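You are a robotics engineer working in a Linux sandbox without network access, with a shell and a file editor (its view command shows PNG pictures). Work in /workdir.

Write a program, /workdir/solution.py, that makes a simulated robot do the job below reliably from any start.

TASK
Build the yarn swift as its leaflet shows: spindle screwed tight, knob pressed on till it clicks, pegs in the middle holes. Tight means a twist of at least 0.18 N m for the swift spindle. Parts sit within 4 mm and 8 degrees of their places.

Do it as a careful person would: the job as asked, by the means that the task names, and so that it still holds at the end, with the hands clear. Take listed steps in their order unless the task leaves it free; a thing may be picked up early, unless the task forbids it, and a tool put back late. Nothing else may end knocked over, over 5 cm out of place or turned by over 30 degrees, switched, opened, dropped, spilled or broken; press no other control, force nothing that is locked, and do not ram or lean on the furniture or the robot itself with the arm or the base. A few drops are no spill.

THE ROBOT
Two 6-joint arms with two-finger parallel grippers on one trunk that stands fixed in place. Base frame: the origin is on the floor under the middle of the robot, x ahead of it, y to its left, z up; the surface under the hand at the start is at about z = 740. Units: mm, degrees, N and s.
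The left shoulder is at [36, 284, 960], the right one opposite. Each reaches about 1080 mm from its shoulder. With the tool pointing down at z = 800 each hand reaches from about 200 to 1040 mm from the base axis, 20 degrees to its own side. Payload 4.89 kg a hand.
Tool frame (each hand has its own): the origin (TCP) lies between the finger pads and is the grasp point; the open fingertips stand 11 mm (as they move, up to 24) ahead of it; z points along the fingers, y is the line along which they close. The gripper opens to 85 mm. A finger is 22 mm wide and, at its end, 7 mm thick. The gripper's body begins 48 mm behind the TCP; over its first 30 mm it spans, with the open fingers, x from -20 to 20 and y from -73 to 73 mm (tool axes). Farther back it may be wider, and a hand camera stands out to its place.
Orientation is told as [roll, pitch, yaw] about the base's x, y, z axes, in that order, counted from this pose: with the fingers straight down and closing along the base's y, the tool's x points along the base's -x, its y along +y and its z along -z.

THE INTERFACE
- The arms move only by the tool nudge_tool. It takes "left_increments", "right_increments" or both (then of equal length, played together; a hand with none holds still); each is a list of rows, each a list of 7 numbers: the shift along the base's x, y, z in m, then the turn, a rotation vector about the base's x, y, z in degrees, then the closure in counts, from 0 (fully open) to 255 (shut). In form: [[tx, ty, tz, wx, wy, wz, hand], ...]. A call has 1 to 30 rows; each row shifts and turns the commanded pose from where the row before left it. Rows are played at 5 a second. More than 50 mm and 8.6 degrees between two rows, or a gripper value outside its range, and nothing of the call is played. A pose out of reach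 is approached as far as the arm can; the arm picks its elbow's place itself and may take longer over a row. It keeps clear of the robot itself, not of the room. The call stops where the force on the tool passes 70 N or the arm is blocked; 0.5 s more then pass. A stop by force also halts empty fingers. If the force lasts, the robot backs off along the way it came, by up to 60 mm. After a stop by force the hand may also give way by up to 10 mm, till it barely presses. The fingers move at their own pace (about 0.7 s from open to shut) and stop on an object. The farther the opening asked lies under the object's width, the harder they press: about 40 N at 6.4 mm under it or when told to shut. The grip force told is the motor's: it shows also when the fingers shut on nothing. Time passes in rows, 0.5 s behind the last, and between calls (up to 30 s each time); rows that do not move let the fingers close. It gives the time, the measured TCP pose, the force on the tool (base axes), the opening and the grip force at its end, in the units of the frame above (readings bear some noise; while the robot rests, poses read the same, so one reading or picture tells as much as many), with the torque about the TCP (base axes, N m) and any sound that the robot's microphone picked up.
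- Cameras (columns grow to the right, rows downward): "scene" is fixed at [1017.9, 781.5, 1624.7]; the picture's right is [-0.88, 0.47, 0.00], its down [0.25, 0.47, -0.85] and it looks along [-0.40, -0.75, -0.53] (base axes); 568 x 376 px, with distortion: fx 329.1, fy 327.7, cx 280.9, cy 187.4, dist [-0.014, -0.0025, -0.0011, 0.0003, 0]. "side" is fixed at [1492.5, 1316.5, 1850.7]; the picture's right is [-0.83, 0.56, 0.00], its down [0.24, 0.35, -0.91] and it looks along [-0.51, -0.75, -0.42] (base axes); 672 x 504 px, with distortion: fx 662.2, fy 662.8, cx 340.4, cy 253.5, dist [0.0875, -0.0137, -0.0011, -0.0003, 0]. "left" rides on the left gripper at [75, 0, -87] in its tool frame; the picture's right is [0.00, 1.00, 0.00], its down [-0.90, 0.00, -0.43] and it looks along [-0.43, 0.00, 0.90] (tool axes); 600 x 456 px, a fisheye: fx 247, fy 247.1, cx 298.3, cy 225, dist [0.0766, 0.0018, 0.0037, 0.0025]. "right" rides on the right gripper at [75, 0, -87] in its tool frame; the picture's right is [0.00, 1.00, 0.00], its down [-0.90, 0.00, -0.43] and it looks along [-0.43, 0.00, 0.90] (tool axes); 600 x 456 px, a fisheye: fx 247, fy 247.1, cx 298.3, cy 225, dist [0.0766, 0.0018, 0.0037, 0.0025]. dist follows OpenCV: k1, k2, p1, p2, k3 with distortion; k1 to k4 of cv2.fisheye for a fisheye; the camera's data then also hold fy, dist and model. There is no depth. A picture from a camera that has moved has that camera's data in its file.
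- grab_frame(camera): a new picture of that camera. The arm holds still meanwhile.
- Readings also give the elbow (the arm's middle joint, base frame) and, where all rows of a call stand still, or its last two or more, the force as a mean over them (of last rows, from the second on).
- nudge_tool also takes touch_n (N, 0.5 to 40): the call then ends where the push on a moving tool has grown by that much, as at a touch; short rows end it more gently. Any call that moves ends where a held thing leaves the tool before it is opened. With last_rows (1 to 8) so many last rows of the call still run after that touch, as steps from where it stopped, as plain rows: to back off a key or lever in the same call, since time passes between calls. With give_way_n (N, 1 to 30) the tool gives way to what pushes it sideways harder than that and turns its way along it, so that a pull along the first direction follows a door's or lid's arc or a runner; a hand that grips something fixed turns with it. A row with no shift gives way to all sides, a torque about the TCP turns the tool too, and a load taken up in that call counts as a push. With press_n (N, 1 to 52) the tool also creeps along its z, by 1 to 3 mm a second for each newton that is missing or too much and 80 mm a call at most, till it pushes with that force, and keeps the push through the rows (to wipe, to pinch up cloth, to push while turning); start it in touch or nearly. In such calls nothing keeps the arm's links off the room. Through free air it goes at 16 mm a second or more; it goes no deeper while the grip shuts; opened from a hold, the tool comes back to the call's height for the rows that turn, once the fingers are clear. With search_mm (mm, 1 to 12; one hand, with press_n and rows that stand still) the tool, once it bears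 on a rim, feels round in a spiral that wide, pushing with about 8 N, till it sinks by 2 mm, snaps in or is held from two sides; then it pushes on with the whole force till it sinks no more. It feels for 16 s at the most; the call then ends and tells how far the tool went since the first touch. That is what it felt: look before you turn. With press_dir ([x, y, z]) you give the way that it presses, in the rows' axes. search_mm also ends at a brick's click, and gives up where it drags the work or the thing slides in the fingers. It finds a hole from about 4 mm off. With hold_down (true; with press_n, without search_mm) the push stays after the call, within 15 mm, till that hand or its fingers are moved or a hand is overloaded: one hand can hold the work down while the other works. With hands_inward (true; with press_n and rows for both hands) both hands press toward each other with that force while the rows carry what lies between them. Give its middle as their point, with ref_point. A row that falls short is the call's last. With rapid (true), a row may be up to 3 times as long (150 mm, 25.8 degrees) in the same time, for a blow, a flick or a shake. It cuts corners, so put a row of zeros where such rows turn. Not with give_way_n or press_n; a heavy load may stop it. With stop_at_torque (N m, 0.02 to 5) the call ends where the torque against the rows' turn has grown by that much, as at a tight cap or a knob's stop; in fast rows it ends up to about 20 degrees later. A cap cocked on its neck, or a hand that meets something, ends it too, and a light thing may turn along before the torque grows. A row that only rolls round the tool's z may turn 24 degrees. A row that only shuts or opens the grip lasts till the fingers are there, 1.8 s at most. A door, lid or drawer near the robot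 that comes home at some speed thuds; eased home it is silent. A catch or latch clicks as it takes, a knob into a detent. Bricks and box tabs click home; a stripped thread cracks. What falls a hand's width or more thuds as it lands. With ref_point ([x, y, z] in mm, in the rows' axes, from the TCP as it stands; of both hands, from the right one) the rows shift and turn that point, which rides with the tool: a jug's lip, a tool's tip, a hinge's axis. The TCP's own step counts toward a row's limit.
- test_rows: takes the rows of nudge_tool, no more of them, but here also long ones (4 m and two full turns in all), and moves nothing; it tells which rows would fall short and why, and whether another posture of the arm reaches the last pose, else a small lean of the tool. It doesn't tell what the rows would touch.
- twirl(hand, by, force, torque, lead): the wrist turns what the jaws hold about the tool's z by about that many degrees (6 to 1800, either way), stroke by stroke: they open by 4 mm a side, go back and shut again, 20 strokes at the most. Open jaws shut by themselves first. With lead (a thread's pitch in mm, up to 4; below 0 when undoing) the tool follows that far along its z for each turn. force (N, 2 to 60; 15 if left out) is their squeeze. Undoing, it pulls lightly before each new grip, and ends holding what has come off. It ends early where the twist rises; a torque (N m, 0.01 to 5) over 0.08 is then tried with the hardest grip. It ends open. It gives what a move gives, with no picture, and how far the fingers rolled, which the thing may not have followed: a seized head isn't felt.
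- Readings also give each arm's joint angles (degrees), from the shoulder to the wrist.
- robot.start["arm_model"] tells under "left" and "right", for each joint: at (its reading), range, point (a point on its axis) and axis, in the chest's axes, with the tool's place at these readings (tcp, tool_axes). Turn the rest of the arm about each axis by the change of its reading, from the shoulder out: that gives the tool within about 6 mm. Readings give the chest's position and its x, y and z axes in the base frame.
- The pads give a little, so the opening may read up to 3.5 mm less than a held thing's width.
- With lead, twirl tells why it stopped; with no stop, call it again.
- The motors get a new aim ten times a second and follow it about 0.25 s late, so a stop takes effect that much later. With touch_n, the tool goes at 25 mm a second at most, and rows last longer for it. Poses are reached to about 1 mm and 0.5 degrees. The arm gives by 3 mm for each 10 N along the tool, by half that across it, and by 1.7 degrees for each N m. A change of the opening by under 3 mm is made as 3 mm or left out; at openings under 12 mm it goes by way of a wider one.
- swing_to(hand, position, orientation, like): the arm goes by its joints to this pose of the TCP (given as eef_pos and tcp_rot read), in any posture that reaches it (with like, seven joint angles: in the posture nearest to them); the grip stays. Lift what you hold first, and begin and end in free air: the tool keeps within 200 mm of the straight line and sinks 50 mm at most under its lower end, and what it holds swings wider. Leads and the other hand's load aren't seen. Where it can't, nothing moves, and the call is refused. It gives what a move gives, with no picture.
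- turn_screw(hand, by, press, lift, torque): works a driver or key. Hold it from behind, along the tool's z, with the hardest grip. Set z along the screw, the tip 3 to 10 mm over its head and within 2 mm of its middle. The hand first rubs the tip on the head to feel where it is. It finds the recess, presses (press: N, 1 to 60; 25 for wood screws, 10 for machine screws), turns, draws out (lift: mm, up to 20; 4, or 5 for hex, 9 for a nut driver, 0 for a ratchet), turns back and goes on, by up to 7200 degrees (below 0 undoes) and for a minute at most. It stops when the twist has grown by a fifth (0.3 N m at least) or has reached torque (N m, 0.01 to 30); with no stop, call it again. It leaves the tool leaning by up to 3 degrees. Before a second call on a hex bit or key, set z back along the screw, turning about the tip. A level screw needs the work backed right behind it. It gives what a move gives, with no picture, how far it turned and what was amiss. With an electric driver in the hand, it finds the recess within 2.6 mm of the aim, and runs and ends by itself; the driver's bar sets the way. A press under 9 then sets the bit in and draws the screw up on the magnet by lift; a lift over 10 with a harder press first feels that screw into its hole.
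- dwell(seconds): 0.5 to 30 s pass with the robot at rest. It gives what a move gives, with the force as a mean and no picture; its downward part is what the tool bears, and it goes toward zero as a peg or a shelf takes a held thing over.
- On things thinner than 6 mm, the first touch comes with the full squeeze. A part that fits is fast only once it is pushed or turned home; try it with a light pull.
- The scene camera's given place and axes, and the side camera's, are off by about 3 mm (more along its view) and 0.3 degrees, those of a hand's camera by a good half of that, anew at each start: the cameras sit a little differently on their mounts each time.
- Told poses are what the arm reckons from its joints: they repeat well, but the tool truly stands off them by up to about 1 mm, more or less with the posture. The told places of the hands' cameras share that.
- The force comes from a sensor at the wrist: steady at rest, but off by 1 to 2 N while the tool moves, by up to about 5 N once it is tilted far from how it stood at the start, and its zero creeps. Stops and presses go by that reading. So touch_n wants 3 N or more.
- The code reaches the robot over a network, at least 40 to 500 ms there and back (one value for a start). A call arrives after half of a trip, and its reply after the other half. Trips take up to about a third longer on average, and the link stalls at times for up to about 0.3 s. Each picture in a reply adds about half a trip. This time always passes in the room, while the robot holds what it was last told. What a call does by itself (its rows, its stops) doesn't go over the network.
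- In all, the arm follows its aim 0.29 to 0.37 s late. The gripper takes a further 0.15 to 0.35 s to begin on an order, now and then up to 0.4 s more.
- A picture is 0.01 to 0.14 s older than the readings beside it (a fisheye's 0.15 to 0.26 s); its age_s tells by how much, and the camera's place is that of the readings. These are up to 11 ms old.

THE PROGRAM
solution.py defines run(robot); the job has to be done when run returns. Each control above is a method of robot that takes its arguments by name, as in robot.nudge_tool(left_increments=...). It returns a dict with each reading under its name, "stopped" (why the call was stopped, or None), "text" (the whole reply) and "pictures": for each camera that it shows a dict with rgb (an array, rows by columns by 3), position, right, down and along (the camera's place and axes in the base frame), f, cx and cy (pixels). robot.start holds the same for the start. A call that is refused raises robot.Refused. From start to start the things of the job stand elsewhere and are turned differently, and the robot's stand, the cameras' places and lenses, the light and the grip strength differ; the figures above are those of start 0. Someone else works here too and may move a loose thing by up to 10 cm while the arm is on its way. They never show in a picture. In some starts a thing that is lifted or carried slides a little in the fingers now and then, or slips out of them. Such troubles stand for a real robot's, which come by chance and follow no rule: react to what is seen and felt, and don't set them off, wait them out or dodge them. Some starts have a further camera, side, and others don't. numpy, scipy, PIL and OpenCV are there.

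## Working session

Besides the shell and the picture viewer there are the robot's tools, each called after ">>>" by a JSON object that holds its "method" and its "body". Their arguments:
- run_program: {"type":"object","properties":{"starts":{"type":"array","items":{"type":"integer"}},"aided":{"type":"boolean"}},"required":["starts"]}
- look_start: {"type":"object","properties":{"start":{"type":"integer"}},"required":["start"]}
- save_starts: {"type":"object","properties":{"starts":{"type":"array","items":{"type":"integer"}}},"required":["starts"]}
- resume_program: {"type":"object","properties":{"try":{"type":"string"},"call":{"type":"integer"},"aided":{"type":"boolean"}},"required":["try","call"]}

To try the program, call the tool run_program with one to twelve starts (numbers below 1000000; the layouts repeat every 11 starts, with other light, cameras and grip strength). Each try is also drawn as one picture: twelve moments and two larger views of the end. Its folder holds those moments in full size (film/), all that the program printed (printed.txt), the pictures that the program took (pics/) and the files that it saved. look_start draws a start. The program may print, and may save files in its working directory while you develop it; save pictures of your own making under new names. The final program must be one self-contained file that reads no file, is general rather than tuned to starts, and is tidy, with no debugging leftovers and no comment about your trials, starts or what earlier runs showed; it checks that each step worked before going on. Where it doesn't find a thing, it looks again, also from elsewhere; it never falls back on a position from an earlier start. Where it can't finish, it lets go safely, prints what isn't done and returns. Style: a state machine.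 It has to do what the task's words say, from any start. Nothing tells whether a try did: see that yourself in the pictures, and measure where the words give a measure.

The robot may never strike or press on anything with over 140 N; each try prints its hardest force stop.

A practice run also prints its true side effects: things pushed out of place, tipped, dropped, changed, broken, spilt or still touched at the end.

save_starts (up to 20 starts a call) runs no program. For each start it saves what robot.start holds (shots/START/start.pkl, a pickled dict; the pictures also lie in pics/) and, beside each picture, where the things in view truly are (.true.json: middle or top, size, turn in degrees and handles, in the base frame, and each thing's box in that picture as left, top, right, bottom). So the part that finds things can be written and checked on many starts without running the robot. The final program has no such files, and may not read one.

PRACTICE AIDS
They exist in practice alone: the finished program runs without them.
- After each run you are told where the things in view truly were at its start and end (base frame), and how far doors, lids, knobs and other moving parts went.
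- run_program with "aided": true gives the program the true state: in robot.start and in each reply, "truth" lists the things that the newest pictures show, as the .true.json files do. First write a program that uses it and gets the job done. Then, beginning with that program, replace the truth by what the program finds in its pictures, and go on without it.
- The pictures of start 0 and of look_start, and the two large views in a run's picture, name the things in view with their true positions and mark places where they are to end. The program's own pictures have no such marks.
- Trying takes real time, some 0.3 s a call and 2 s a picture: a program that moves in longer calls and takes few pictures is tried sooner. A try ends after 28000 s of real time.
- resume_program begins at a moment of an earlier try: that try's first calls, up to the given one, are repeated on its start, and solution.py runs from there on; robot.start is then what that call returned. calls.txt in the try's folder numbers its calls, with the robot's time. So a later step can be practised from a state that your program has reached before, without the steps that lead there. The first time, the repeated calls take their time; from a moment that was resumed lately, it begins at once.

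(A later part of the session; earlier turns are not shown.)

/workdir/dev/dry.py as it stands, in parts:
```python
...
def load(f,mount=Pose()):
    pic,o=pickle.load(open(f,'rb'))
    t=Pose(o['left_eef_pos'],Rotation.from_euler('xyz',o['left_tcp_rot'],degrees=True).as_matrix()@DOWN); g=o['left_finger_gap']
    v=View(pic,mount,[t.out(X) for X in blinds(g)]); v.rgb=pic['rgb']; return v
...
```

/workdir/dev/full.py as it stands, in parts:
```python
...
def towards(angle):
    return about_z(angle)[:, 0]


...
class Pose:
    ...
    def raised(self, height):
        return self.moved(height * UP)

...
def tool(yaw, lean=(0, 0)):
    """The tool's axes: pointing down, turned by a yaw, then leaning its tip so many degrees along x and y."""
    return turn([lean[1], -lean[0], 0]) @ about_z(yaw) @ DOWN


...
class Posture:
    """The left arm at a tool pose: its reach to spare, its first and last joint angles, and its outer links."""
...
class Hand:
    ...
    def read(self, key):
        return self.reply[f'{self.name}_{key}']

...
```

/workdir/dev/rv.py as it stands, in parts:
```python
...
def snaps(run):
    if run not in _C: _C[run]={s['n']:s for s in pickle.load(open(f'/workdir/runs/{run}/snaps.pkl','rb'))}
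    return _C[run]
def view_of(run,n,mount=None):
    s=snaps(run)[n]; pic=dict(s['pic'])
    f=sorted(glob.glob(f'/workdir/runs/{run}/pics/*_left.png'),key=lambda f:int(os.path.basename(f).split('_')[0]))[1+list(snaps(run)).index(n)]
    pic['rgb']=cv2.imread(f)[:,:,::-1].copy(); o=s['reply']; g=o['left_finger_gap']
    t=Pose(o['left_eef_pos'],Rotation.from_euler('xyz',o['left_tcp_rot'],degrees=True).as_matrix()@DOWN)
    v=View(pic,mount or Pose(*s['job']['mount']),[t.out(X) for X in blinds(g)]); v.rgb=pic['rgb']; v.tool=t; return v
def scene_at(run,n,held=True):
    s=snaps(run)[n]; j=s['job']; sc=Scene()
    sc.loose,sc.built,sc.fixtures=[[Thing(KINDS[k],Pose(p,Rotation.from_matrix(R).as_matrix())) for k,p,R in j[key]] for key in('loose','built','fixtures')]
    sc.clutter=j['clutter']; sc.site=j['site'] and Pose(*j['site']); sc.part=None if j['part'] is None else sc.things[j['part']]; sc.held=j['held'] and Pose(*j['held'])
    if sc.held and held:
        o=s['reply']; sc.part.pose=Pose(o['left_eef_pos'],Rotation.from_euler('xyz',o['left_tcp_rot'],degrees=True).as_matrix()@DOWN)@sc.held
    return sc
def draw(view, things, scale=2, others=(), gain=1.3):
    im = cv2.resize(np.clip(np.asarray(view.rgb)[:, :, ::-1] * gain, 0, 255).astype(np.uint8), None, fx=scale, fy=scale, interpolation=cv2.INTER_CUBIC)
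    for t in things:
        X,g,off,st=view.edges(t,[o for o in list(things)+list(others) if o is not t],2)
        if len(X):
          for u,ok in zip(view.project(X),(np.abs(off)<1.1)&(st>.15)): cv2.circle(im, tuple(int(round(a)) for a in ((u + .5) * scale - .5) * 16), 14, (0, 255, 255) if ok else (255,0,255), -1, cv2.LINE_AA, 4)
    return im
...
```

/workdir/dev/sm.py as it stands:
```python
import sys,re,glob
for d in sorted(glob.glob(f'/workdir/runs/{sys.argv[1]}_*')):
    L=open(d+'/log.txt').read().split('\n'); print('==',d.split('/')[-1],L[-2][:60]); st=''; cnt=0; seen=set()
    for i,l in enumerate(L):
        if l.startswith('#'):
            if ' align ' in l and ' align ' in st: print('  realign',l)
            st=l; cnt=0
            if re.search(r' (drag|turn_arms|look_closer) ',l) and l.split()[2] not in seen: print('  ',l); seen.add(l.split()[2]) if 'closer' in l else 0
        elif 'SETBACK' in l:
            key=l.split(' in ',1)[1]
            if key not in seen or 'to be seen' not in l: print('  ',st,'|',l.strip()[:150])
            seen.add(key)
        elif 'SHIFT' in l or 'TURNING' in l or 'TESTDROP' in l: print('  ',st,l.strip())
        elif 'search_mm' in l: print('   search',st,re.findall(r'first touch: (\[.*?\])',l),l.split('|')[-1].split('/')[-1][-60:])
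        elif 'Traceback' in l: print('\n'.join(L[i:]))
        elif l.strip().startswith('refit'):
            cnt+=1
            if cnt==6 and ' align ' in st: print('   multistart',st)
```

>>> {"method": "run_program", "body": {"starts": [151,153,154,155,156,157], "aided": true}}

```text
start 151: the program ran to its end; ended at 1390 s after 812 calls; force stops 0; side effects: none; picture: runs/038_start151/film.png
truly, at the start (base frame, mm): lower swift foot middle [725.0, -15.0, 750.0], turned 86.0 degrees; upper swift foot middle [804.0, 18.0, 750.0], turned -101.0 degrees; bearing washer middle [565.0, -112.0, 744.0], turned 42.0 degrees; swift arm middle [885.0, 2.0, 748.0], turned -88.0 degrees; swift arm middle [978.0, 42.0, 748.0], turned -92.0 degrees; swift peg middle [462.0, 31.0, 788.0], turned 175.0 degrees; yarn roller middle [626.0, 8.0, 762.0], turned -39.0 degrees; swift peg middle [458.0, -14.0, 788.0], turned 175.0 degrees; yarn roller middle [562.0, 28.0, 762.0], turned 178.0 degrees; swift peg middle [454.0, -59.0, 788.0], turned 175.0 degrees; yarn roller middle [496.0, 137.0, 762.0], turned 22.0 degrees; swift peg middle [450.0, -104.0, 788.0], turned 175.0 degrees; yarn roller middle [362.0, 17.0, 762.0], turned -57.0 degrees; swift spindle middle [372.0, -132.0, 755.0], turned 161.0 degrees; swift knob middle [543.0, 194.0, 750.0], turned 57.0 degrees; yarn swift leaflet middle [741.0, -251.0, 873.0], turned 179.0 degrees
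truly, at the end (base frame, mm): lower swift foot middle [737.0, 104.0, 750.0], turned 53.0 degrees; upper swift foot middle [737.0, 104.0, 750.0], turned -37.0 degrees; bearing washer middle [737.0, 104.0, 780.0], turned 66.0 degrees; swift arm middle [737.0, 104.0, 792.0], turned -81.0 degrees; swift arm middle [737.0, 104.0, 792.0], turned -170.0 degrees; swift peg middle [648.0, 89.0, 822.0], turned -156.0 degrees; yarn roller middle [752.0, 16.0, 826.0], turned -52.0 degrees; swift peg middle [752.0, 16.0, 822.0], turned -171.0 degrees; yarn roller middle [721.0, 193.0, 826.0], turned -173.0 degrees; swift peg middle [722.0, 193.0, 822.0], turned -133.0 degrees; yarn roller middle [648.0, 88.0, 826.0], turned 21.0 degrees; swift peg middle [826.0, 120.0, 822.0], turned -96.0 degrees; yarn roller middle [825.0, 120.0, 826.0], turned 43.0 degrees; swift spindle middle [737.0, 104.0, 777.0], turned 80.0 degrees; swift knob middle [737.0, 104.0, 812.0], turned 57.0 degrees; peg block middle [453.0, -64.0, 753.0], turned 175.0 degrees
Setback: the hand did not get there: TEST DROP.
Setback: the hand did not get there: TEST DROP.
Setback: the hand did not get there: TEST DROP.
Setback: the hand did not get there: TEST DROP.
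Setback: the hand did not get there: stopped in row 5 (left hand): the held thing left the tool; the commanded pose is now the measured one.
Setback: the hand did not get there: stopped in row 3 (left hand): the held thing left the tool; the commanded pose is now the measured one.
The yarn swift is built.

start 153: the program ran to its end; ended at 1076 s after 642 calls; force stops 0; side effects: none; picture: runs/038_start153/film.png
truly, at the start (base frame, mm): lower swift foot middle [728.0, -62.0, 750.0], turned 26.0 degrees; upper swift foot middle [897.0, 12.0, 750.0], turned -91.0 degrees; bearing washer middle [771.0, 64.0, 744.0], turned -19.0 degrees; swift arm middle [949.0, 65.0, 748.0], turned -88.0 degrees; swift arm middle [1006.0, 73.0, 748.0], turned -89.0 degrees; swift peg middle [477.0, 170.0, 788.0], turned -175.0 degrees; yarn roller middle [366.0, -80.0, 762.0], turned 93.0 degrees; swift peg middle [481.0, 126.0, 788.0], turned -175.0 degrees; yarn roller middle [581.0, 49.0, 762.0], turned 45.0 degrees; swift peg middle [485.0, 81.0, 788.0], turned -175.0 degrees; yarn roller middle [367.0, 112.0, 762.0], turned -16.0 degrees; swift peg middle [489.0, 36.0, 788.0], turned -175.0 degrees; yarn roller middle [556.0, -104.0, 762.0], turned 31.0 degrees; swift spindle middle [437.0, -137.0, 755.0], turned -36.0 degrees; swift knob middle [638.0, 186.0, 750.0], turned -95.0 degrees; yarn swift leaflet middle [785.0, -268.0, 873.0], turned -173.0 degrees
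truly, at the end (base frame, mm): lower swift foot middle [714.0, 6.0, 750.0], turned 2.0 degrees; upper swift foot middle [714.0, 6.0, 750.0], turned -87.0 degrees; bearing washer middle [714.0, 7.0, 780.0], turned -19.0 degrees; swift arm middle [714.0, 6.0, 792.0], turned -133.0 degrees; swift arm middle [714.0, 6.0, 792.0], turned -43.0 degrees; swift peg middle [776.0, 72.0, 822.0], turned -174.0 degrees; yarn roller middle [653.0, -60.0, 826.0], turned 108.0 degrees; swift peg middle [648.0, 68.0, 822.0], turned -174.0 degrees; yarn roller middle [648.0, 69.0, 826.0], turned 38.0 degrees; swift peg middle [779.0, -55.0, 822.0], turned -178.0 degrees; yarn roller middle [779.0, -55.0, 826.0], turned -8.0 degrees; swift peg middle [652.0, -60.0, 822.0], turned -175.0 degrees; yarn roller middle [775.0, 72.0, 826.0], turned 66.0 degrees; swift spindle middle [714.0, 6.0, 777.0], turned 35.0 degrees; swift knob middle [714.0, 6.0, 812.0], turned -109.0 degrees; peg block middle [485.0, 76.0, 753.0], turned -175.0 degrees
Setback: the knob is no longer where it was.
Setback: the hand did not get there: TEST DROP.
Setback: the peg is not seen in its place.
The yarn swift is built.

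start 154: the program ran to its end; ended at 1015 s after 622 calls; force stops 0; side effects: none; picture: runs/038_start154/film.png
truly, at the start (base frame, mm): lower swift foot middle [703.0, -40.0, 750.0], turned 167.0 degrees; upper swift foot middle [779.0, -172.0, 750.0], turned 23.0 degrees; bearing washer middle [681.0, 42.0, 744.0], turned 103.0 degrees; swift arm middle [948.0, -43.0, 748.0], turned -89.0 degrees; swift arm middle [1050.0, -77.0, 748.0], turned -89.0 degrees; swift peg middle [524.0, -20.0, 788.0], turned -179.0 degrees; yarn roller middle [597.0, -144.0, 762.0], turned -145.0 degrees; swift peg middle [525.0, -65.0, 788.0], turned -179.0 degrees; yarn roller middle [607.0, -209.0, 762.0], turned -23.0 degrees; swift peg middle [525.0, -110.0, 788.0], turned -179.0 degrees; yarn roller middle [354.0, -18.0, 762.0], turned -67.0 degrees; swift peg middle [526.0, -155.0, 788.0], turned -179.0 degrees; yarn roller middle [413.0, -154.0, 762.0], turned -66.0 degrees; swift spindle middle [403.0, -243.0, 755.0], turned -25.0 degrees; swift knob middle [523.0, 67.0, 750.0], turned 121.0 degrees; yarn swift leaflet middle [668.0, -400.0, 873.0], turned -172.0 degrees
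truly, at the end (base frame, mm): lower swift foot middle [703.0, -40.0, 750.0], turned 152.0 degrees; upper swift foot middle [702.0, -40.0, 750.0], turned 62.0 degrees; bearing washer middle [703.0, -41.0, 780.0], turned 104.0 degrees; swift arm middle [703.0, -40.0, 792.0], turned -73.0 degrees; swift arm middle [702.0, -40.0, 792.0], turned -163.0 degrees; swift peg middle [616.0, -67.0, 822.0], turned 180.0 degrees; yarn roller middle [788.0, -15.0, 826.0], turned -131.0 degrees; swift peg middle [676.0, 46.0, 822.0], turned -166.0 degrees; yarn roller middle [676.0, 45.0, 826.0], turned -7.0 degrees; swift peg middle [788.0, -15.0, 822.0], turned -166.0 degrees; yarn roller middle [729.0, -126.0, 826.0], turned -53.0 degrees; swift peg middle [729.0, -127.0, 822.0], turned -163.0 degrees; yarn roller middle [616.0, -67.0, 826.0], turned -52.0 degrees; swift spindle middle [703.0, -40.0, 777.0], turned -6.0 degrees; swift knob middle [703.0, -40.0, 812.0], turned 121.0 degrees; peg block middle [525.0, -114.0, 753.0], turned -179.0 degrees
Setback: the hand did not get there: TEST DROP.
The yarn swift is built.

start 155: the program ran to its end; ended at 1085 s after 633 calls; force stops 0; side effects: none; picture: runs/038_start155/film.png
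truly, at the start (base frame, mm): lower swift foot middle [665.0, 112.0, 750.0], turned 107.0 degrees; upper swift foot middle [830.0, 85.0, 750.0], turned 77.0 degrees; bearing washer middle [753.0, 154.0, 744.0], turned -76.0 degrees; swift arm middle [946.0, 32.0, 748.0], turned -91.0 degrees; swift arm middle [1028.0, 53.0, 748.0], turned -101.0 degrees; swift peg middle [517.0, 101.0, 788.0], turned -176.0 degrees; yarn roller middle [696.0, -80.0, 762.0], turned 60.0 degrees; swift peg middle [520.0, 57.0, 788.0], turned -176.0 degrees; yarn roller middle [621.0, -50.0, 762.0], turned 159.0 degrees; swift peg middle [522.0, 12.0, 788.0], turned -176.0 degrees; yarn roller middle [751.0, -55.0, 762.0], turned -92.0 degrees; swift peg middle [525.0, -33.0, 788.0], turned -176.0 degrees; yarn roller middle [452.0, 102.0, 762.0], turned -27.0 degrees; swift spindle middle [453.0, -127.0, 755.0], turned 167.0 degrees; swift knob middle [522.0, 164.0, 750.0], turned 140.0 degrees; yarn swift leaflet middle [822.0, -264.0, 873.0], turned 179.0 degrees
truly, at the end (base frame, mm): lower swift foot middle [688.0, 91.0, 750.0], turned 90.0 degrees; upper swift foot middle [688.0, 91.0, 750.0], turned 0.0 degrees; bearing washer middle [688.0, 90.0, 780.0], turned -76.0 degrees; swift arm middle [689.0, 91.0, 792.0], turned -136.0 degrees; swift arm middle [689.0, 91.0, 792.0], turned -46.0 degrees; swift peg middle [751.0, 26.0, 822.0], turned 167.0 degrees; yarn roller middle [752.0, 26.0, 826.0], turned 75.0 degrees; swift peg middle [754.0, 154.0, 822.0], turned -162.0 degrees; yarn roller middle [626.0, 154.0, 826.0], turned 175.0 degrees; swift peg middle [626.0, 155.0, 822.0], turned -162.0 degrees; yarn roller middle [754.0, 154.0, 826.0], turned -77.0 degrees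; swift peg middle [624.0, 29.0, 822.0], turned -162.0 degrees; yarn roller middle [624.0, 30.0, 826.0], turned -28.0 degrees; swift spindle middle [688.0, 91.0, 777.0], turned 119.0 degrees; swift knob middle [688.0, 91.0, 812.0], turned 140.0 degrees; peg block middle [523.0, 7.0, 753.0], turned -176.0 degrees
Setback: the hand did not get there: TEST DROP.
The yarn swift is built.

start 156: the program ran to its end; ended at 1527 s after 900 calls; force stops 0; side effects: none; picture: runs/038_start156/film.png
truly, at the start (base frame, mm): lower swift foot middle [750.0, -40.0, 750.0], turned -103.0 degrees; upper swift foot middle [831.0, 44.0, 750.0], turned -92.0 degrees; bearing washer middle [520.0, 135.0, 744.0], turned 96.0 degrees; swift arm middle [896.0, -116.0, 748.0], turned -92.0 degrees; swift arm middle [963.0, -21.0, 748.0], turned -90.0 degrees; swift peg middle [471.0, 57.0, 788.0], turned 178.0 degrees; yarn roller middle [409.0, 115.0, 762.0], turned -21.0 degrees; swift peg middle [469.0, 12.0, 788.0], turned 178.0 degrees; yarn roller middle [651.0, -66.0, 762.0], turned 64.0 degrees; swift peg middle [467.0, -33.0, 788.0], turned 178.0 degrees; yarn roller middle [539.0, -95.0, 762.0], turned -14.0 degrees; swift peg middle [465.0, -78.0, 788.0], turned 178.0 degrees; yarn roller middle [600.0, 28.0, 762.0], turned 98.0 degrees; swift spindle middle [362.0, -209.0, 755.0], turned 171.0 degrees; swift knob middle [589.0, 143.0, 750.0], turned 101.0 degrees; yarn swift leaflet middle [632.0, -343.0, 873.0], turned -171.0 degrees
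truly, at the end (base frame, mm): lower swift foot middle [735.0, 17.0, 750.0], turned -113.0 degrees; upper swift foot middle [735.0, 17.0, 750.0], turned -22.0 degrees; bearing washer middle [736.0, 17.0, 780.0], turned 98.0 degrees; swift arm middle [735.0, 17.0, 792.0], turned -68.0 degrees; swift arm middle [735.0, 17.0, 792.0], turned -158.0 degrees; swift peg middle [652.0, -18.0, 822.0], turned 78.0 degrees; yarn roller middle [652.0, -18.0, 826.0], turned -22.0 degrees; swift peg middle [818.0, 51.0, 822.0], turned -170.0 degrees; yarn roller middle [818.0, 50.0, 826.0], turned -171.0 degrees; swift peg middle [701.0, 100.0, 822.0], turned -151.0 degrees; yarn roller middle [701.0, 100.0, 826.0], turned 9.0 degrees; swift peg middle [769.0, -67.0, 822.0], turned -165.0 degrees; yarn roller middle [770.0, -67.0, 826.0], turned 132.0 degrees; swift spindle middle [735.0, 17.0, 777.0], turned 80.0 degrees; swift knob middle [735.0, 17.0, 812.0], turned 102.0 degrees; peg block middle [467.0, -38.0, 753.0], turned 178.0 degrees
Setback: the hand did not get hold of the spindle.
Setback: the hand did not get there: TEST DROP.
Setback: the peg is not seen where it lay.
Setback: the hand did not get there: TEST DROP.
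Setback: the hand did not get there: TEST DROP.
Setback: the hand did not get there: TEST DROP.
The yarn swift is built.

start 157: the program ran to its end; ended at 1320 s after 839 calls; force stops 0; side effects: none; picture: runs/038_start157/film.png
truly, at the start (base frame, mm): lower swift foot middle [681.0, 140.0, 750.0], turned -14.0 degrees; upper swift foot middle [839.0, 59.0, 750.0], turned -89.0 degrees; bearing washer middle [510.0, -36.0, 744.0], turned 154.0 degrees; swift arm middle [902.0, 48.0, 748.0], turned -93.0 degrees; swift arm middle [992.0, 31.0, 748.0], turned -86.0 degrees; swift peg middle [438.0, 114.0, 788.0], turned 180.0 degrees; yarn roller middle [594.0, 20.0, 762.0], turned 166.0 degrees; swift peg middle [438.0, 69.0, 788.0], turned 180.0 degrees; yarn roller middle [467.0, 169.0, 762.0], turned -63.0 degrees; swift peg middle [438.0, 24.0, 788.0], turned 180.0 degrees; yarn roller middle [303.0, -200.0, 762.0], turned 58.0 degrees; swift peg middle [437.0, -21.0, 788.0], turned 180.0 degrees; yarn roller middle [356.0, 191.0, 762.0], turned 106.0 degrees; swift spindle middle [591.0, -57.0, 755.0], turned 46.0 degrees; swift knob middle [522.0, 145.0, 750.0], turned 177.0 degrees; yarn swift leaflet middle [613.0, -237.0, 873.0], turned 174.0 degrees
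truly, at the end (base frame, mm): lower swift foot middle [737.0, 47.0, 750.0], turned -96.0 degrees; upper swift foot middle [737.0, 46.0, 750.0], turned -6.0 degrees; bearing washer middle [738.0, 46.0, 780.0], turned 171.0 degrees; swift arm middle [738.0, 47.0, 792.0], turned -141.0 degrees; swift arm middle [738.0, 47.0, 792.0], turned -53.0 degrees; swift peg middle [792.0, -25.0, 822.0], turned 179.0 degrees; yarn roller middle [667.0, -11.0, 826.0], turned 125.0 degrees; swift peg middle [808.0, 103.0, 822.0], turned -165.0 degrees; yarn roller middle [683.0, 119.0, 826.0], turned -87.0 degrees; swift peg middle [683.0, 118.0, 822.0], turned -169.0 degrees; yarn roller middle [808.0, 102.0, 826.0], turned 83.0 degrees; swift peg middle [667.0, -10.0, 822.0], turned -165.0 degrees; yarn roller middle [792.0, -24.0, 826.0], turned 81.0 degrees; swift spindle middle [737.0, 47.0, 777.0], turned 99.0 degrees; swift knob middle [737.0, 47.0, 812.0], turned 177.0 degrees; peg block middle [438.0, 19.0, 753.0], turned 180.0 degrees
Setback: the hand did not get there: out of reach.
Setback: the hand did not get there: out of reach.
Setback: the hand did not get there: TEST DROP.
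Setback: the hand did not get there: TEST DROP.
Setback: the swift is not seen where it stood.
The yarn swift is built.
```

```bash
cd /workdir; python3 dev/sm.py 038 | grep -v multistart | cut -c1-210
```

```text
== 038_start151 END 1389.9 812
   #86 t=155.1 plan spindle SHIFT [ 367.9 -141.7  754.5] -> [ 356.  -144.   754.4] width 29 spare 16 lean 0 roll -60
   search #216 t=402.5 lower washer ['[1.8, 1.1, -3.2]']  the left tool went since the first touch: [1.8, 1.1, -3.2]
   #256 t=477.7 drag upper arm
   #417 t=737.4 carry peg TESTDROP #419 peg row 3/30 at [472.  -40.9 810.8]
   #417 t=737.4 carry peg | SETBACK #419 in carry: the hand did not get there: TEST DROP
   #481 t=843.3 carry peg TESTDROP #483 peg row 20/30 at [636.4   6.5 836.4]
   #481 t=843.3 carry peg | SETBACK #483 in carry: the hand did not get there: TEST DROP
   #505 t=887.7 plan peg SHIFT [556.4 -72.3 749.8] -> [584. -72. 749.] width 12 spare 16 lean 0 roll 94
   #574 t=997.6 carry roller TESTDROP #576 roller row 18/30 at [720.9  60.9 857.7]
   #574 t=997.6 carry roller | SETBACK #576 in carry: the hand did not get there: TEST DROP
   #693 t=1191.8 carry roller TESTDROP #695 roller row 10/30 at [438.9  33.2 806.8]
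   #693 t=1191.8 carry roller | SETBACK #695 in carry: the hand did not get there: TEST DROP
   #717 t=1233.5 plan roller SHIFT [373.4  13.9 752.7] -> [380.   12.  754.5] width 30 spare 16 lean 0 roll 61
   #750 t=1278.2 carry roller | SETBACK #751 in carry: the hand did not get there: stopped in row 5 (left hand): the held thing left the tool; the commanded pose is now the measured 
   #751 t=1280.3 survey roller | SETBACK #752 in survey: the hand did not get there: stopped in row 3 (left hand): the held thing left the tool; the commanded pose is now the measured
== 038_start153 END 1075.5 642
  realign #223 t=411.5 align lower arm
   #235 t=428.7 drag upper arm
   #295 t=535.3 pick knob | SETBACK #299 in pick: the knob is no longer where it was
   #408 t=700.7 carry peg TESTDROP #410 peg row 3/30 at [510.   69.5 810.9]
   #408 t=700.7 carry peg | SETBACK #410 in carry: the hand did not get there: TEST DROP
   #450 t=771.9 release peg | SETBACK #454 in release: the peg is not seen in its place
== 038_start154 END 1014.7 622
   #84 t=149.9 plan spindle SHIFT [ 408.1 -234.4  754.2] -> [ 416.  -240.   754.4] width 29 spare 16 lean 0 roll -64
   #244 t=432.7 drag upper arm
   #274 t=492.0 plan upper arm SHIFT [1022.9  -44.   748.3] -> [860. -36. 748.] width 28 spare 16 lean 42 roll 119
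   #560 t=910.8 carry roller TESTDROP #562 roller row 3/30 at [394.4 -28.3 782.3]
   #560 t=910.8 carry roller | SETBACK #562 in carry: the hand did not get there: TEST DROP
== 038_start155 END 1085.0 633
   #91 t=162.7 plan spindle SHIFT [ 449.8 -135.5  754.6] -> [ 428.  -144.   754.4] width 29 spare 16 lean 0 roll -59
   #259 t=471.1 drag upper arm
   #382 t=668.2 carry peg TESTDROP #384 peg row 5/27 at [570.9  84.4 811.3]
   #382 t=668.2 carry peg | SETBACK #384 in carry: the hand did not get there: TEST DROP
== 038_start156 END 1526.8 900
   #34 t=86.7 plan roller SHIFT [652.  -65.7 762.6] -> [ 620.  -108.   762.5] width 30 spare 16 lean 0 roll -1
   #110 t=198.1 pick spindle | SETBACK #119 in pick: the hand did not get hold of the spindle
   #141 t=260.1 plan spindle SHIFT [ 351.3 -283.1  756.1] -> [ 356.  -264.   754.4] width 10 spare 16 lean 0 roll -45
   #319 t=583.1 plan upper arm SHIFT [964.4 -21.8 748.3] -> [908.   0. 748.] width 28 spare 16 lean 42 roll 91
   #456 t=783.6 carry peg TESTDROP #458 peg row 11/24 at [570.3  20.5 822.9]
   #456 t=783.6 carry peg | SETBACK #458 in carry: the hand did not get there: TEST DROP
   #480 t=829.2 plan peg SHIFT [605.9 -29.4 748.9] -> [ 548.  -192.   748.7] width 18 spare 16 lean 42 roll -133
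   #503 t=877.2 release peg | SETBACK #507 in release: the peg is not seen where it lay
   #540 t=940.5 carry peg TESTDROP #542 peg row 3/29 at [491.6 -19.2 811.5]
   #540 t=940.5 carry peg | SETBACK #542 in carry: the hand did not get there: TEST DROP
   #597 t=1034.5 plan peg SHIFT [ 549.6 -197.   750.1] -> [ 488.  -216.   748.7] width 12 spare 16 lean 0 roll 54
   #700 t=1185.3 carry roller TESTDROP #702 roller row 13/21 at [624.7   8.1 907.5]
   #700 t=1185.3 carry roller | SETBACK #702 in carry: the hand did not get there: TEST DROP
   #769 t=1293.9 carry roller TESTDROP #771 roller row 18/30 at [637.9 -59.7 869.4]
   #769 t=1293.9 carry roller | SETBACK #771 in carry: the hand did not get there: TEST DROP
   #793 t=1338.9 plan roller SHIFT [662.8 -73.6 762.2] -> [ 632.  -144.   754.5] width 29 spare 16 lean 0 roll 1
== 038_start157 END 1320.1 839
   #87 t=150.2 pick spindle | SETBACK #93 in pick: the hand did not get there: out of reach
   #115 t=201.1 pick spindle | SETBACK #122 in pick: the hand did not get there: out of reach
   #144 t=253.0 plan spindle SHIFT [583.2 -50.6 754. ] -> [584.  -60.  754.4] width 66 spare 16 lean 0 roll 78
   search #191 t=314.2 lower spindle ['[1.5, 1.5, -9.7]'] ain, or is held from two sides; the commanded pose is now th
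   #330 t=553.3 plan upper arm SHIFT [990.5  29.8 748.3] -> [908.  36. 748.] width 28 spare 16 lean 42 roll 92
   #546 t=845.2 carry roller TESTDROP #548 roller row 9/26 at [608.6  14.5 857.9]
   #546 t=845.2 carry roller | SETBACK #548 in carry: the hand did not get there: TEST DROP
   #570 t=885.0 plan roller SHIFT [598.5 -15.6 753.4] -> [548.  -24.  754.5] width 45 spare 16 lean 0 roll 19
   #609 t=933.3 carry roller TESTDROP #611 roller row 10/30 at [581.8 -29.5 802.9]
   #609 t=933.3 carry roller | SETBACK #611 in carry: the hand did not get there: TEST DROP
   #633 t=978.3 plan roller TURNING 22.0 width 28.00000000000007 at [760.4  15.9 811.9]
   #633 t=978.3 turn_arms roller
   #633 t=978.3 turn_arms roller | SETBACK #647 in turn_arms: the swift is not seen where it stood
   #786 t=1222.0 inspect roller TURNING -20.6 width 29.6 at [657.4  90.4 855.3]
   #796 t=1237.6 turn_arms roller
   #807 t=1262.6 inspect roller TURNING -3.8 width 29.6 at [678.  115.3 855.1]
   #817 t=1277.4 turn_arms roller
```

```bash
cd /workdir; cat dev/f.sh; . dev/f.sh; f 038_start156 104 145 230 | grep -v "refit.*BAD" | head -40; echo; f 038_start157 80 125 230 | head -40; sed -n '88,94p;116,123p' runs/038_start157/calls.txt | cut -c1-330
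```

```text
f () 
{ 
    awk -v a=$2 -v b=$3 '{ if (match($0,/#[0-9]+/)) {n=substr($0,RSTART+1,RLENGTH-1)+0}; if (n>=a && n<=b) print }' runs/$1/log.txt | cut -c1-${4:-230}
}
#106 t=190.1 count_in upper foot
#106 t=190.1 choose upper foot
#106 t=190.1 examine spindle
      refit spindle [ 361.2 -219.   755. ] d [0.1 0.2 0.1] w [ 1.1 -0.2  0.6] shown 1.0 col 0.79 bare 0.00 edges 0.72 votes 84  err [ 0.7 -0.6 -0.3] ttilt 90
      refit spindle [ 361.2 -219.   755. ] d [ 0.  0. -0.] w [ 0.1 -0.   0. ] shown 1.0 col 0.79 bare 0.00 edges 0.71 votes 82  err [ 0.7 -0.6 -0.3] ttilt 90
#110 t=198.1 plan spindle
      FIT [ 361.2 -219.   755. ] -> [736.2  20.  774. ] width 29 spare 16 lean 47 roll -49
#110 t=198.1 pick spindle
      refit spindle [ 361.7 -218.7  755.7] d [0.5 0.3 0.7] w [ 2.5 -0.4  0.2] shown 1.0 col 0.85 bare 0.00 edges 0.78 votes 86  err [ 1.2 -0.3  0.8] ttilt 90
      refit spindle [ 361.8 -218.6  755.8] d [0.1 0.1 0.1] w [ 0.  -0.   0.1] shown 1.0 col 0.85 bare 0.00 edges 0.75 votes 85  err [ 1.2 -0.1  0.9] ttilt 90
      #117 211.5 {'touch_n': 6} p [ 363.4 -206.5  768.3] F [-0.2, 0.1, 0.1] M [0.08, 0.03, 0.08] gap 45.3 | 
   SETBACK #119 in pick: the hand did not get hold of the spindle
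#119 t=214.3 recover spindle
#119 t=214.3 survey spindle
      swift lower foot [735.1  19.7 749.9] yaw 66.8 d [-0.7  0.3  0. ] w [ 0. -0.  0.] edges 0.67  err [ 0.1 -0.3 -0.1] yaw -0.2 ttilt 0
      detect: missing [] clutter 960 [('leaflet', [618.0, -250.0, 740.0], 28), ('peg block', [467.0, -39.0, 753.0], 0), ('lower arm', [896.0, -115.0, 748.0], 0), ('upper arm', [963.0, -20.0, 748.0], 180), ('peg', [465.0, -78.0, 76
#138 t=240.3 choose spindle
#138 t=240.3 examine spindle
      refit spindle [ 351.4 -283.   755.3] d [ 1.3 -1.6  0.5] w [-7.   1.  -2.4] shown 1.0 col 0.85 bare 0.02 edges 0.71 votes 77  err [ 1.1 -1.7 -1. ] ttilt 90
      refit spindle [ 351.3 -283.1  756.1] d [-0.1 -0.   0.8] w [-1.   0.2 -0. ] shown 1.0 col 0.86 bare 0.01 edges 0.72 votes 80  err [ 1.  -1.7 -0.4] ttilt 90
#141 t=260.1 plan spindle
      SHIFT [ 351.3 -283.1  756.1] -> [ 356.  -264.   754.4] width 10 spare 16 lean 0 roll -45
#141 t=260.1 pick spindle
      refit spindle [ 351.4 -282.7  754.2] d [ 0.2  0.4 -1.9] w [ 6.4 -1.2  1.4] shown 1.0 col 0.91 bare 0.00 edges 0.59 votes 36  err [ 1.  -1.2 -1.2] ttilt 90
      refit spindle [ 351.4 -282.8  754. ] d [-0.  -0.1 -0.2] w [ 0.1 -0.  -0. ] shown 1.0 col 0.91 bare 0.00 edges 0.60 votes 40  err [ 1.  -1.4 -1.3] ttilt 90

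#83 t=144.8 count_in upper foot
#83 t=144.8 choose upper foot
#83 t=144.8 examine spindle
      refit spindle [583.  -50.5 755. ] d [3.9 2.2 0.5] w [-0.1 -0.1  1.7] shown 1.0 col 0.85 bare 0.02 edges 0.85 votes 114  err [-1.1 -0.1 -0.1] ttilt 90
      refit spindle [583.  -50.5 754.9] d [ 0.1 -0.  -0.1] w [ 0.  0. -0.] shown 1.0 col 0.86 bare 0.01 edges 0.85 votes 112  err [-1.  -0.2 -0.2] ttilt 90
#87 t=150.2 plan spindle
      FIT [583.  -50.5 754.9] -> [736.2  44.2 774. ] width 29 spare 16 lean 45 roll -7
#87 t=150.2 pick spindle
      refit spindle [583.5 -50.7 754.1] d [ 0.5 -0.2 -0.7] w [ 3.2  3.3 -0.2] shown 1.0 col 0.85 bare 0.01 edges 0.78 votes 94  err [-0.6 -0.3 -1.7] ttilt 90
      refit spindle [583.5 -50.7 754.6] d [-0.  -0.   0.5] w [0.3 0.3 0.1] shown 1.0 col 0.84 bare 0.01 edges 0.78 votes 96  err [-0.6 -0.3 -1.3] ttilt 90
   SETBACK #93 in pick: the hand did not get there: out of reach
#93 t=159.6 recover spindle
#93 t=159.6 survey spindle
      swift lower foot [734.7  44.1 750.5] yaw 81.3 d [-1.1 -0.   0.6] w [0. 0. 0.] edges 0.79  err [-2.3  0.1  0.5] yaw 0.3 ttilt 0
      refit spindle [735.1  44.2 774. ] d [0. 0. 0.] w [0. 0. 0.] shown 4.3 col 0.03 bare 0.02 edges 0.11 votes -434 BAD err [144.1 101.2  28.6] ttilt 90
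      refit spindle [735.1  44.2 774. ] d [0. 0. 0.] w [0. 0. 0.] shown 4.3 col 0.03 bare 0.02 edges 0.12 votes -430 BAD err [144.1 101.2  28.6] ttilt 90
      detect: missing [] clutter 978 [('leaflet', [622.0, -143.0, 741.0], 28), ('peg block', [436.0, 19.0, 754.0], 0), ('lower arm', [900.0, 49.0, 749.0], 0), ('upper arm', [990.0, 31.0, 749.0], 180), ('peg', [436.0, 25.0, 767.0],
#112 t=181.9 choose spindle
#112 t=181.9 examine spindle
      refit spindle [583.2 -50.7 754.1] d [ 1.1 -0.2 -1.9] w [1.2 1.2 0. ] shown 1.0 col 0.88 bare 0.00 edges 0.86 votes 119  err [-1.  -0.4 -0.9] ttilt 90
      refit spindle [583.2 -50.7 754. ] d [-0.  -0.  -0.1] w [0. 0. 0.] shown 1.0 col 0.89 bare 0.00 edges 0.88 votes 123  err [-1.  -0.4 -1. ] ttilt 90
#115 t=201.1 plan spindle
      FIT [583.2 -50.7 754. ] -> [735.1  44.2 774. ] width 29 spare 16 lean 45 roll -8
#115 t=201.1 pick spindle
      refit spindle [583.5 -50.9 754.2] d [ 0.3 -0.2  0.1] w [3.2 3.3 0.7] shown 1.0 col 0.78 bare 0.00 edges 0.81 votes 94  err [-0.6 -0.6 -1.6] ttilt 90
      refit spindle [583.5 -50.9 754.4] d [-0.   0.   0.3] w [0.1 0.1 0. ] shown 1.0 col 0.78 bare 0.00 edges 0.81 votes 94  err [-0.6 -0.6 -1.4] ttilt 90
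   SETBACK #122 in pick: the hand did not get there: out of reach
#122 t=210.8 recover spindle
#122 t=210.8 survey spindle
      swift lower foot [735.6  43.  750.9] yaw 81.4 d [ 0.9 -1.1  0.4] w [-0.  -0.   0.1] edges 0.74  err [-1.4 -1.   0.9] yaw 0.4 ttilt 0
      refit spindle [735.9  43.  774. ] d [0. 0. 0.] w [0. 0. 0.] shown 5.5 col 0.03 bare 0.04 edges 0.10 votes -589 BAD err [144.9 100.   28.6] ttilt 90
      refit spindle [735.9  43.  774. ] d [0. 0. 0.] w [0. 0. 0.] shown 5.5 col 0.03 bare 0.04 edges 0.10 votes -600 BAD err [144.9 100.   28.6] ttilt 90
      detect: missing [] clutter 900 [('leaflet', [623.0, -142.0, 740.0], 28), ('peg block', [437.0, 18.0, 754.0], 0), ('lower arm', [901.0, 48.0, 750.0], 0), ('upper arm', [991.0, 29.0, 750.0], 180), ('peg', [437.0, 68.0, 767.0],
88 152.3 s nudge_tool
89 156.6 s nudge_tool
90 157.4 s nudge_tool
91 157.5 s grab_frame
92 158.8 s nudge_tool
93 159.6 s nudge_tool
94 163.4 s nudge_tool
116 203.2 s nudge_tool
117 206.9 s nudge_tool
118 207.8 s nudge_tool
119 207.8 s grab_frame
120 209.1 s nudge_tool
121 209.9 s nudge_tool
122 210.8 s nudge_tool
123 216.8 s nudge_tool
```

```bash
cd /workdir; ls runs/038_start157 runs/038_start157/pics | head -20; cat > /tmp/t43.py <<'EOF'
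exec(open('/workdir/dev/rv.py').read())
for run,n in (('038_start157',91),('038_start156',114),('038_start156',113)):
    S=snaps(run)
    if n not in S: continue
    s=S[n]; print(run,n,s['reply']); v=view_of(run,n); sc=scene_at(run,n); P=Posture(v.tool); print('spare',P.spare,'swing',P.swing,'roll',P.roll, 'z',v.tool.R[:,2], 'z.aside', v.tool.R[:,2]@towards(90-P.swing))
    for h in (0,-8,-20,-35): q=Posture(v.tool.raised(h)); print(h,q.spare,[ (np.round(a),np.round(b)) for a,b,r in q.links[1:2]])
    print([x for x in s['truth'] if 'spindle' in x['name']])
    cv2.imwrite(f'/tmp/v_{run}.png',draw(v,[sc.part],1))
cv2.imwrite('/tmp/v.png',np.hstack([cv2.imread(f'/tmp/v_038_start{k}.png') for k in (157,156)]))
EOF
python3 /tmp/t43.py; . dev/f.sh; python3 - <<'EOF'
import pickle
S=pickle.load(open('/workdir/runs/038_start156/snaps.pkl','rb'))
for s in S:
    if 105<s['n']<140: print(s['n'],s['state'],s['reply']['left_eef_pos'],s['reply']['left_finger_gap'],[(x['centre'],x['yaw'],x.get('tilt')) for x in s['truth'] if 'spindle' in x['name']])
EOF
```

```text
runs/038_start157:
calls.txt
film
film.png
log.txt
pics
printed.txt
snaps.pkl
solution.py

runs/038_start157/pics:
000_left.json
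000_left.png
000_right.json
000_right.png
000_scene.json
000_scene.png
000_side.json
000_side.png
007_left.json
038_start157 91 {'left_eef_pos': [591.9, -59.4, 802.7], 'left_tcp_rot': [-0.3, 45.5, -44.3], 'left_force': [0.3, 1.3, -0.3], 'left_mean force': [0.32, 1.62, -0.33], 'left_moment': [-0.08, 0.03, 0.13], 'left_finger_gap': 45.1, 'left_gripper_force': 0.0, 'left_joint angles': [33.7, 78.0, 0.0, 12.8, 45.8, 97.2, -7.5], 'left_elbow': [402.0, 184.0, 1049.0], "left joints allow a turn about the tool's z of": [160.0, -180.0]}
spare 4.955431238952428 swing 33.71450356134172 roll -7.45752597121809 z [-0.5  0.5 -0.7] z.aside 0.1258772580109347
0 4.955431238952428 [(array([ 716., -179.,  972.]), array([ 649., -134., 1054.]))]
-8 5.734945678306076 [(array([ 716., -179.,  964.]), array([ 649., -134., 1046.]))]
-20 6.757506404731544 [(array([ 716., -179.,  952.]), array([ 649., -134., 1034.]))]
-35 7.787243052019903 [(array([ 716., -179.,  937.]), array([ 649., -134., 1019.]))]
[{'name': 'swift spindle', 'centre': [591.0, -57.0, 755.0], 'size': [30.0, 29.0, 67.0], 'yaw': 46.0, 'tilt': 90, 'foot_top_z': [740.0, 769.0]}]
038_start156 114 {'left_eef_pos': [363.0, -205.9, 802.0], 'left_tcp_rot': [-0.1, -46.7, -98.9], 'left_force': [-0.2, 0.0, 0.1], 'left_mean force': [-0.17, -0.08, -0.03], 'left_moment': [0.07, 0.05, 0.11], 'left_finger_gap': 45.3, 'left_gripper_force': 0.1, 'left_joint angles': [40.0, 42.4, 0.0, 112.0, 183.0, 51.4, -48.8], 'left_elbow': [275.1, 229.9, 1274.0], "left joints allow a turn about the tool's z of": [120.0, -220.0]}
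spare 359.30488793570504 swing 39.966073572543635 roll -48.763528725833154 z [-0.1 -0.7 -0.7] z.aside -0.6242900259571004
0 359.30488793570504 [(array([391., -32., 968.]), array([313.,  33., 913.]))]
-8 358.53795104568417 [(array([391., -32., 960.]), array([313.,  33., 905.]))]
-20 357.1289284841322 [(array([391., -32., 948.]), array([313.,  33., 893.]))]
-35 354.9352399020716 [(array([391., -32., 933.]), array([313.,  33., 878.]))]
[{'name': 'swift spindle', 'centre': [362.0, -209.0, 755.0], 'size': [30.0, 29.0, 67.0], 'yaw': 171.0, 'tilt': 90, 'foot_top_z': [740.0, 769.0]}]
106 release [772.2, 4.4, 808.8] 42.8 [([362.0, -209.0, 755.0], 171.0, 90)]
110 examine [379.6, -227.1, 881.4] 85.2 [([362.0, -209.0, 755.0], 171.0, 90)]
114 pick [363.0, -205.9, 802.0] 45.3 [([362.0, -209.0, 755.0], 171.0, 90)]
123 survey [439.9, 130.2, 1059.0] 85.2 [([352.0, -272.0, 755.0], 170.0, 90)]
126 survey [439.3, -129.6, 1059.6] 85.2 [([352.0, -272.0, 755.0], 170.0, 90)]
129 survey [679.3, -99.0, 1058.9] 85.2 [([352.0, -272.0, 755.0], 170.0, 90)]
132 survey [859.5, -70.2, 1059.0] 85.2 [([352.0, -272.0, 755.0], 170.0, 90)]
135 survey [899.3, 130.2, 1059.2] 85.2 [([352.0, -272.0, 755.0], 170.0, 90)]
138 survey [699.3, 130.2, 1059.0] 85.2 [([352.0, -272.0, 755.0], 170.0, 90)]
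```

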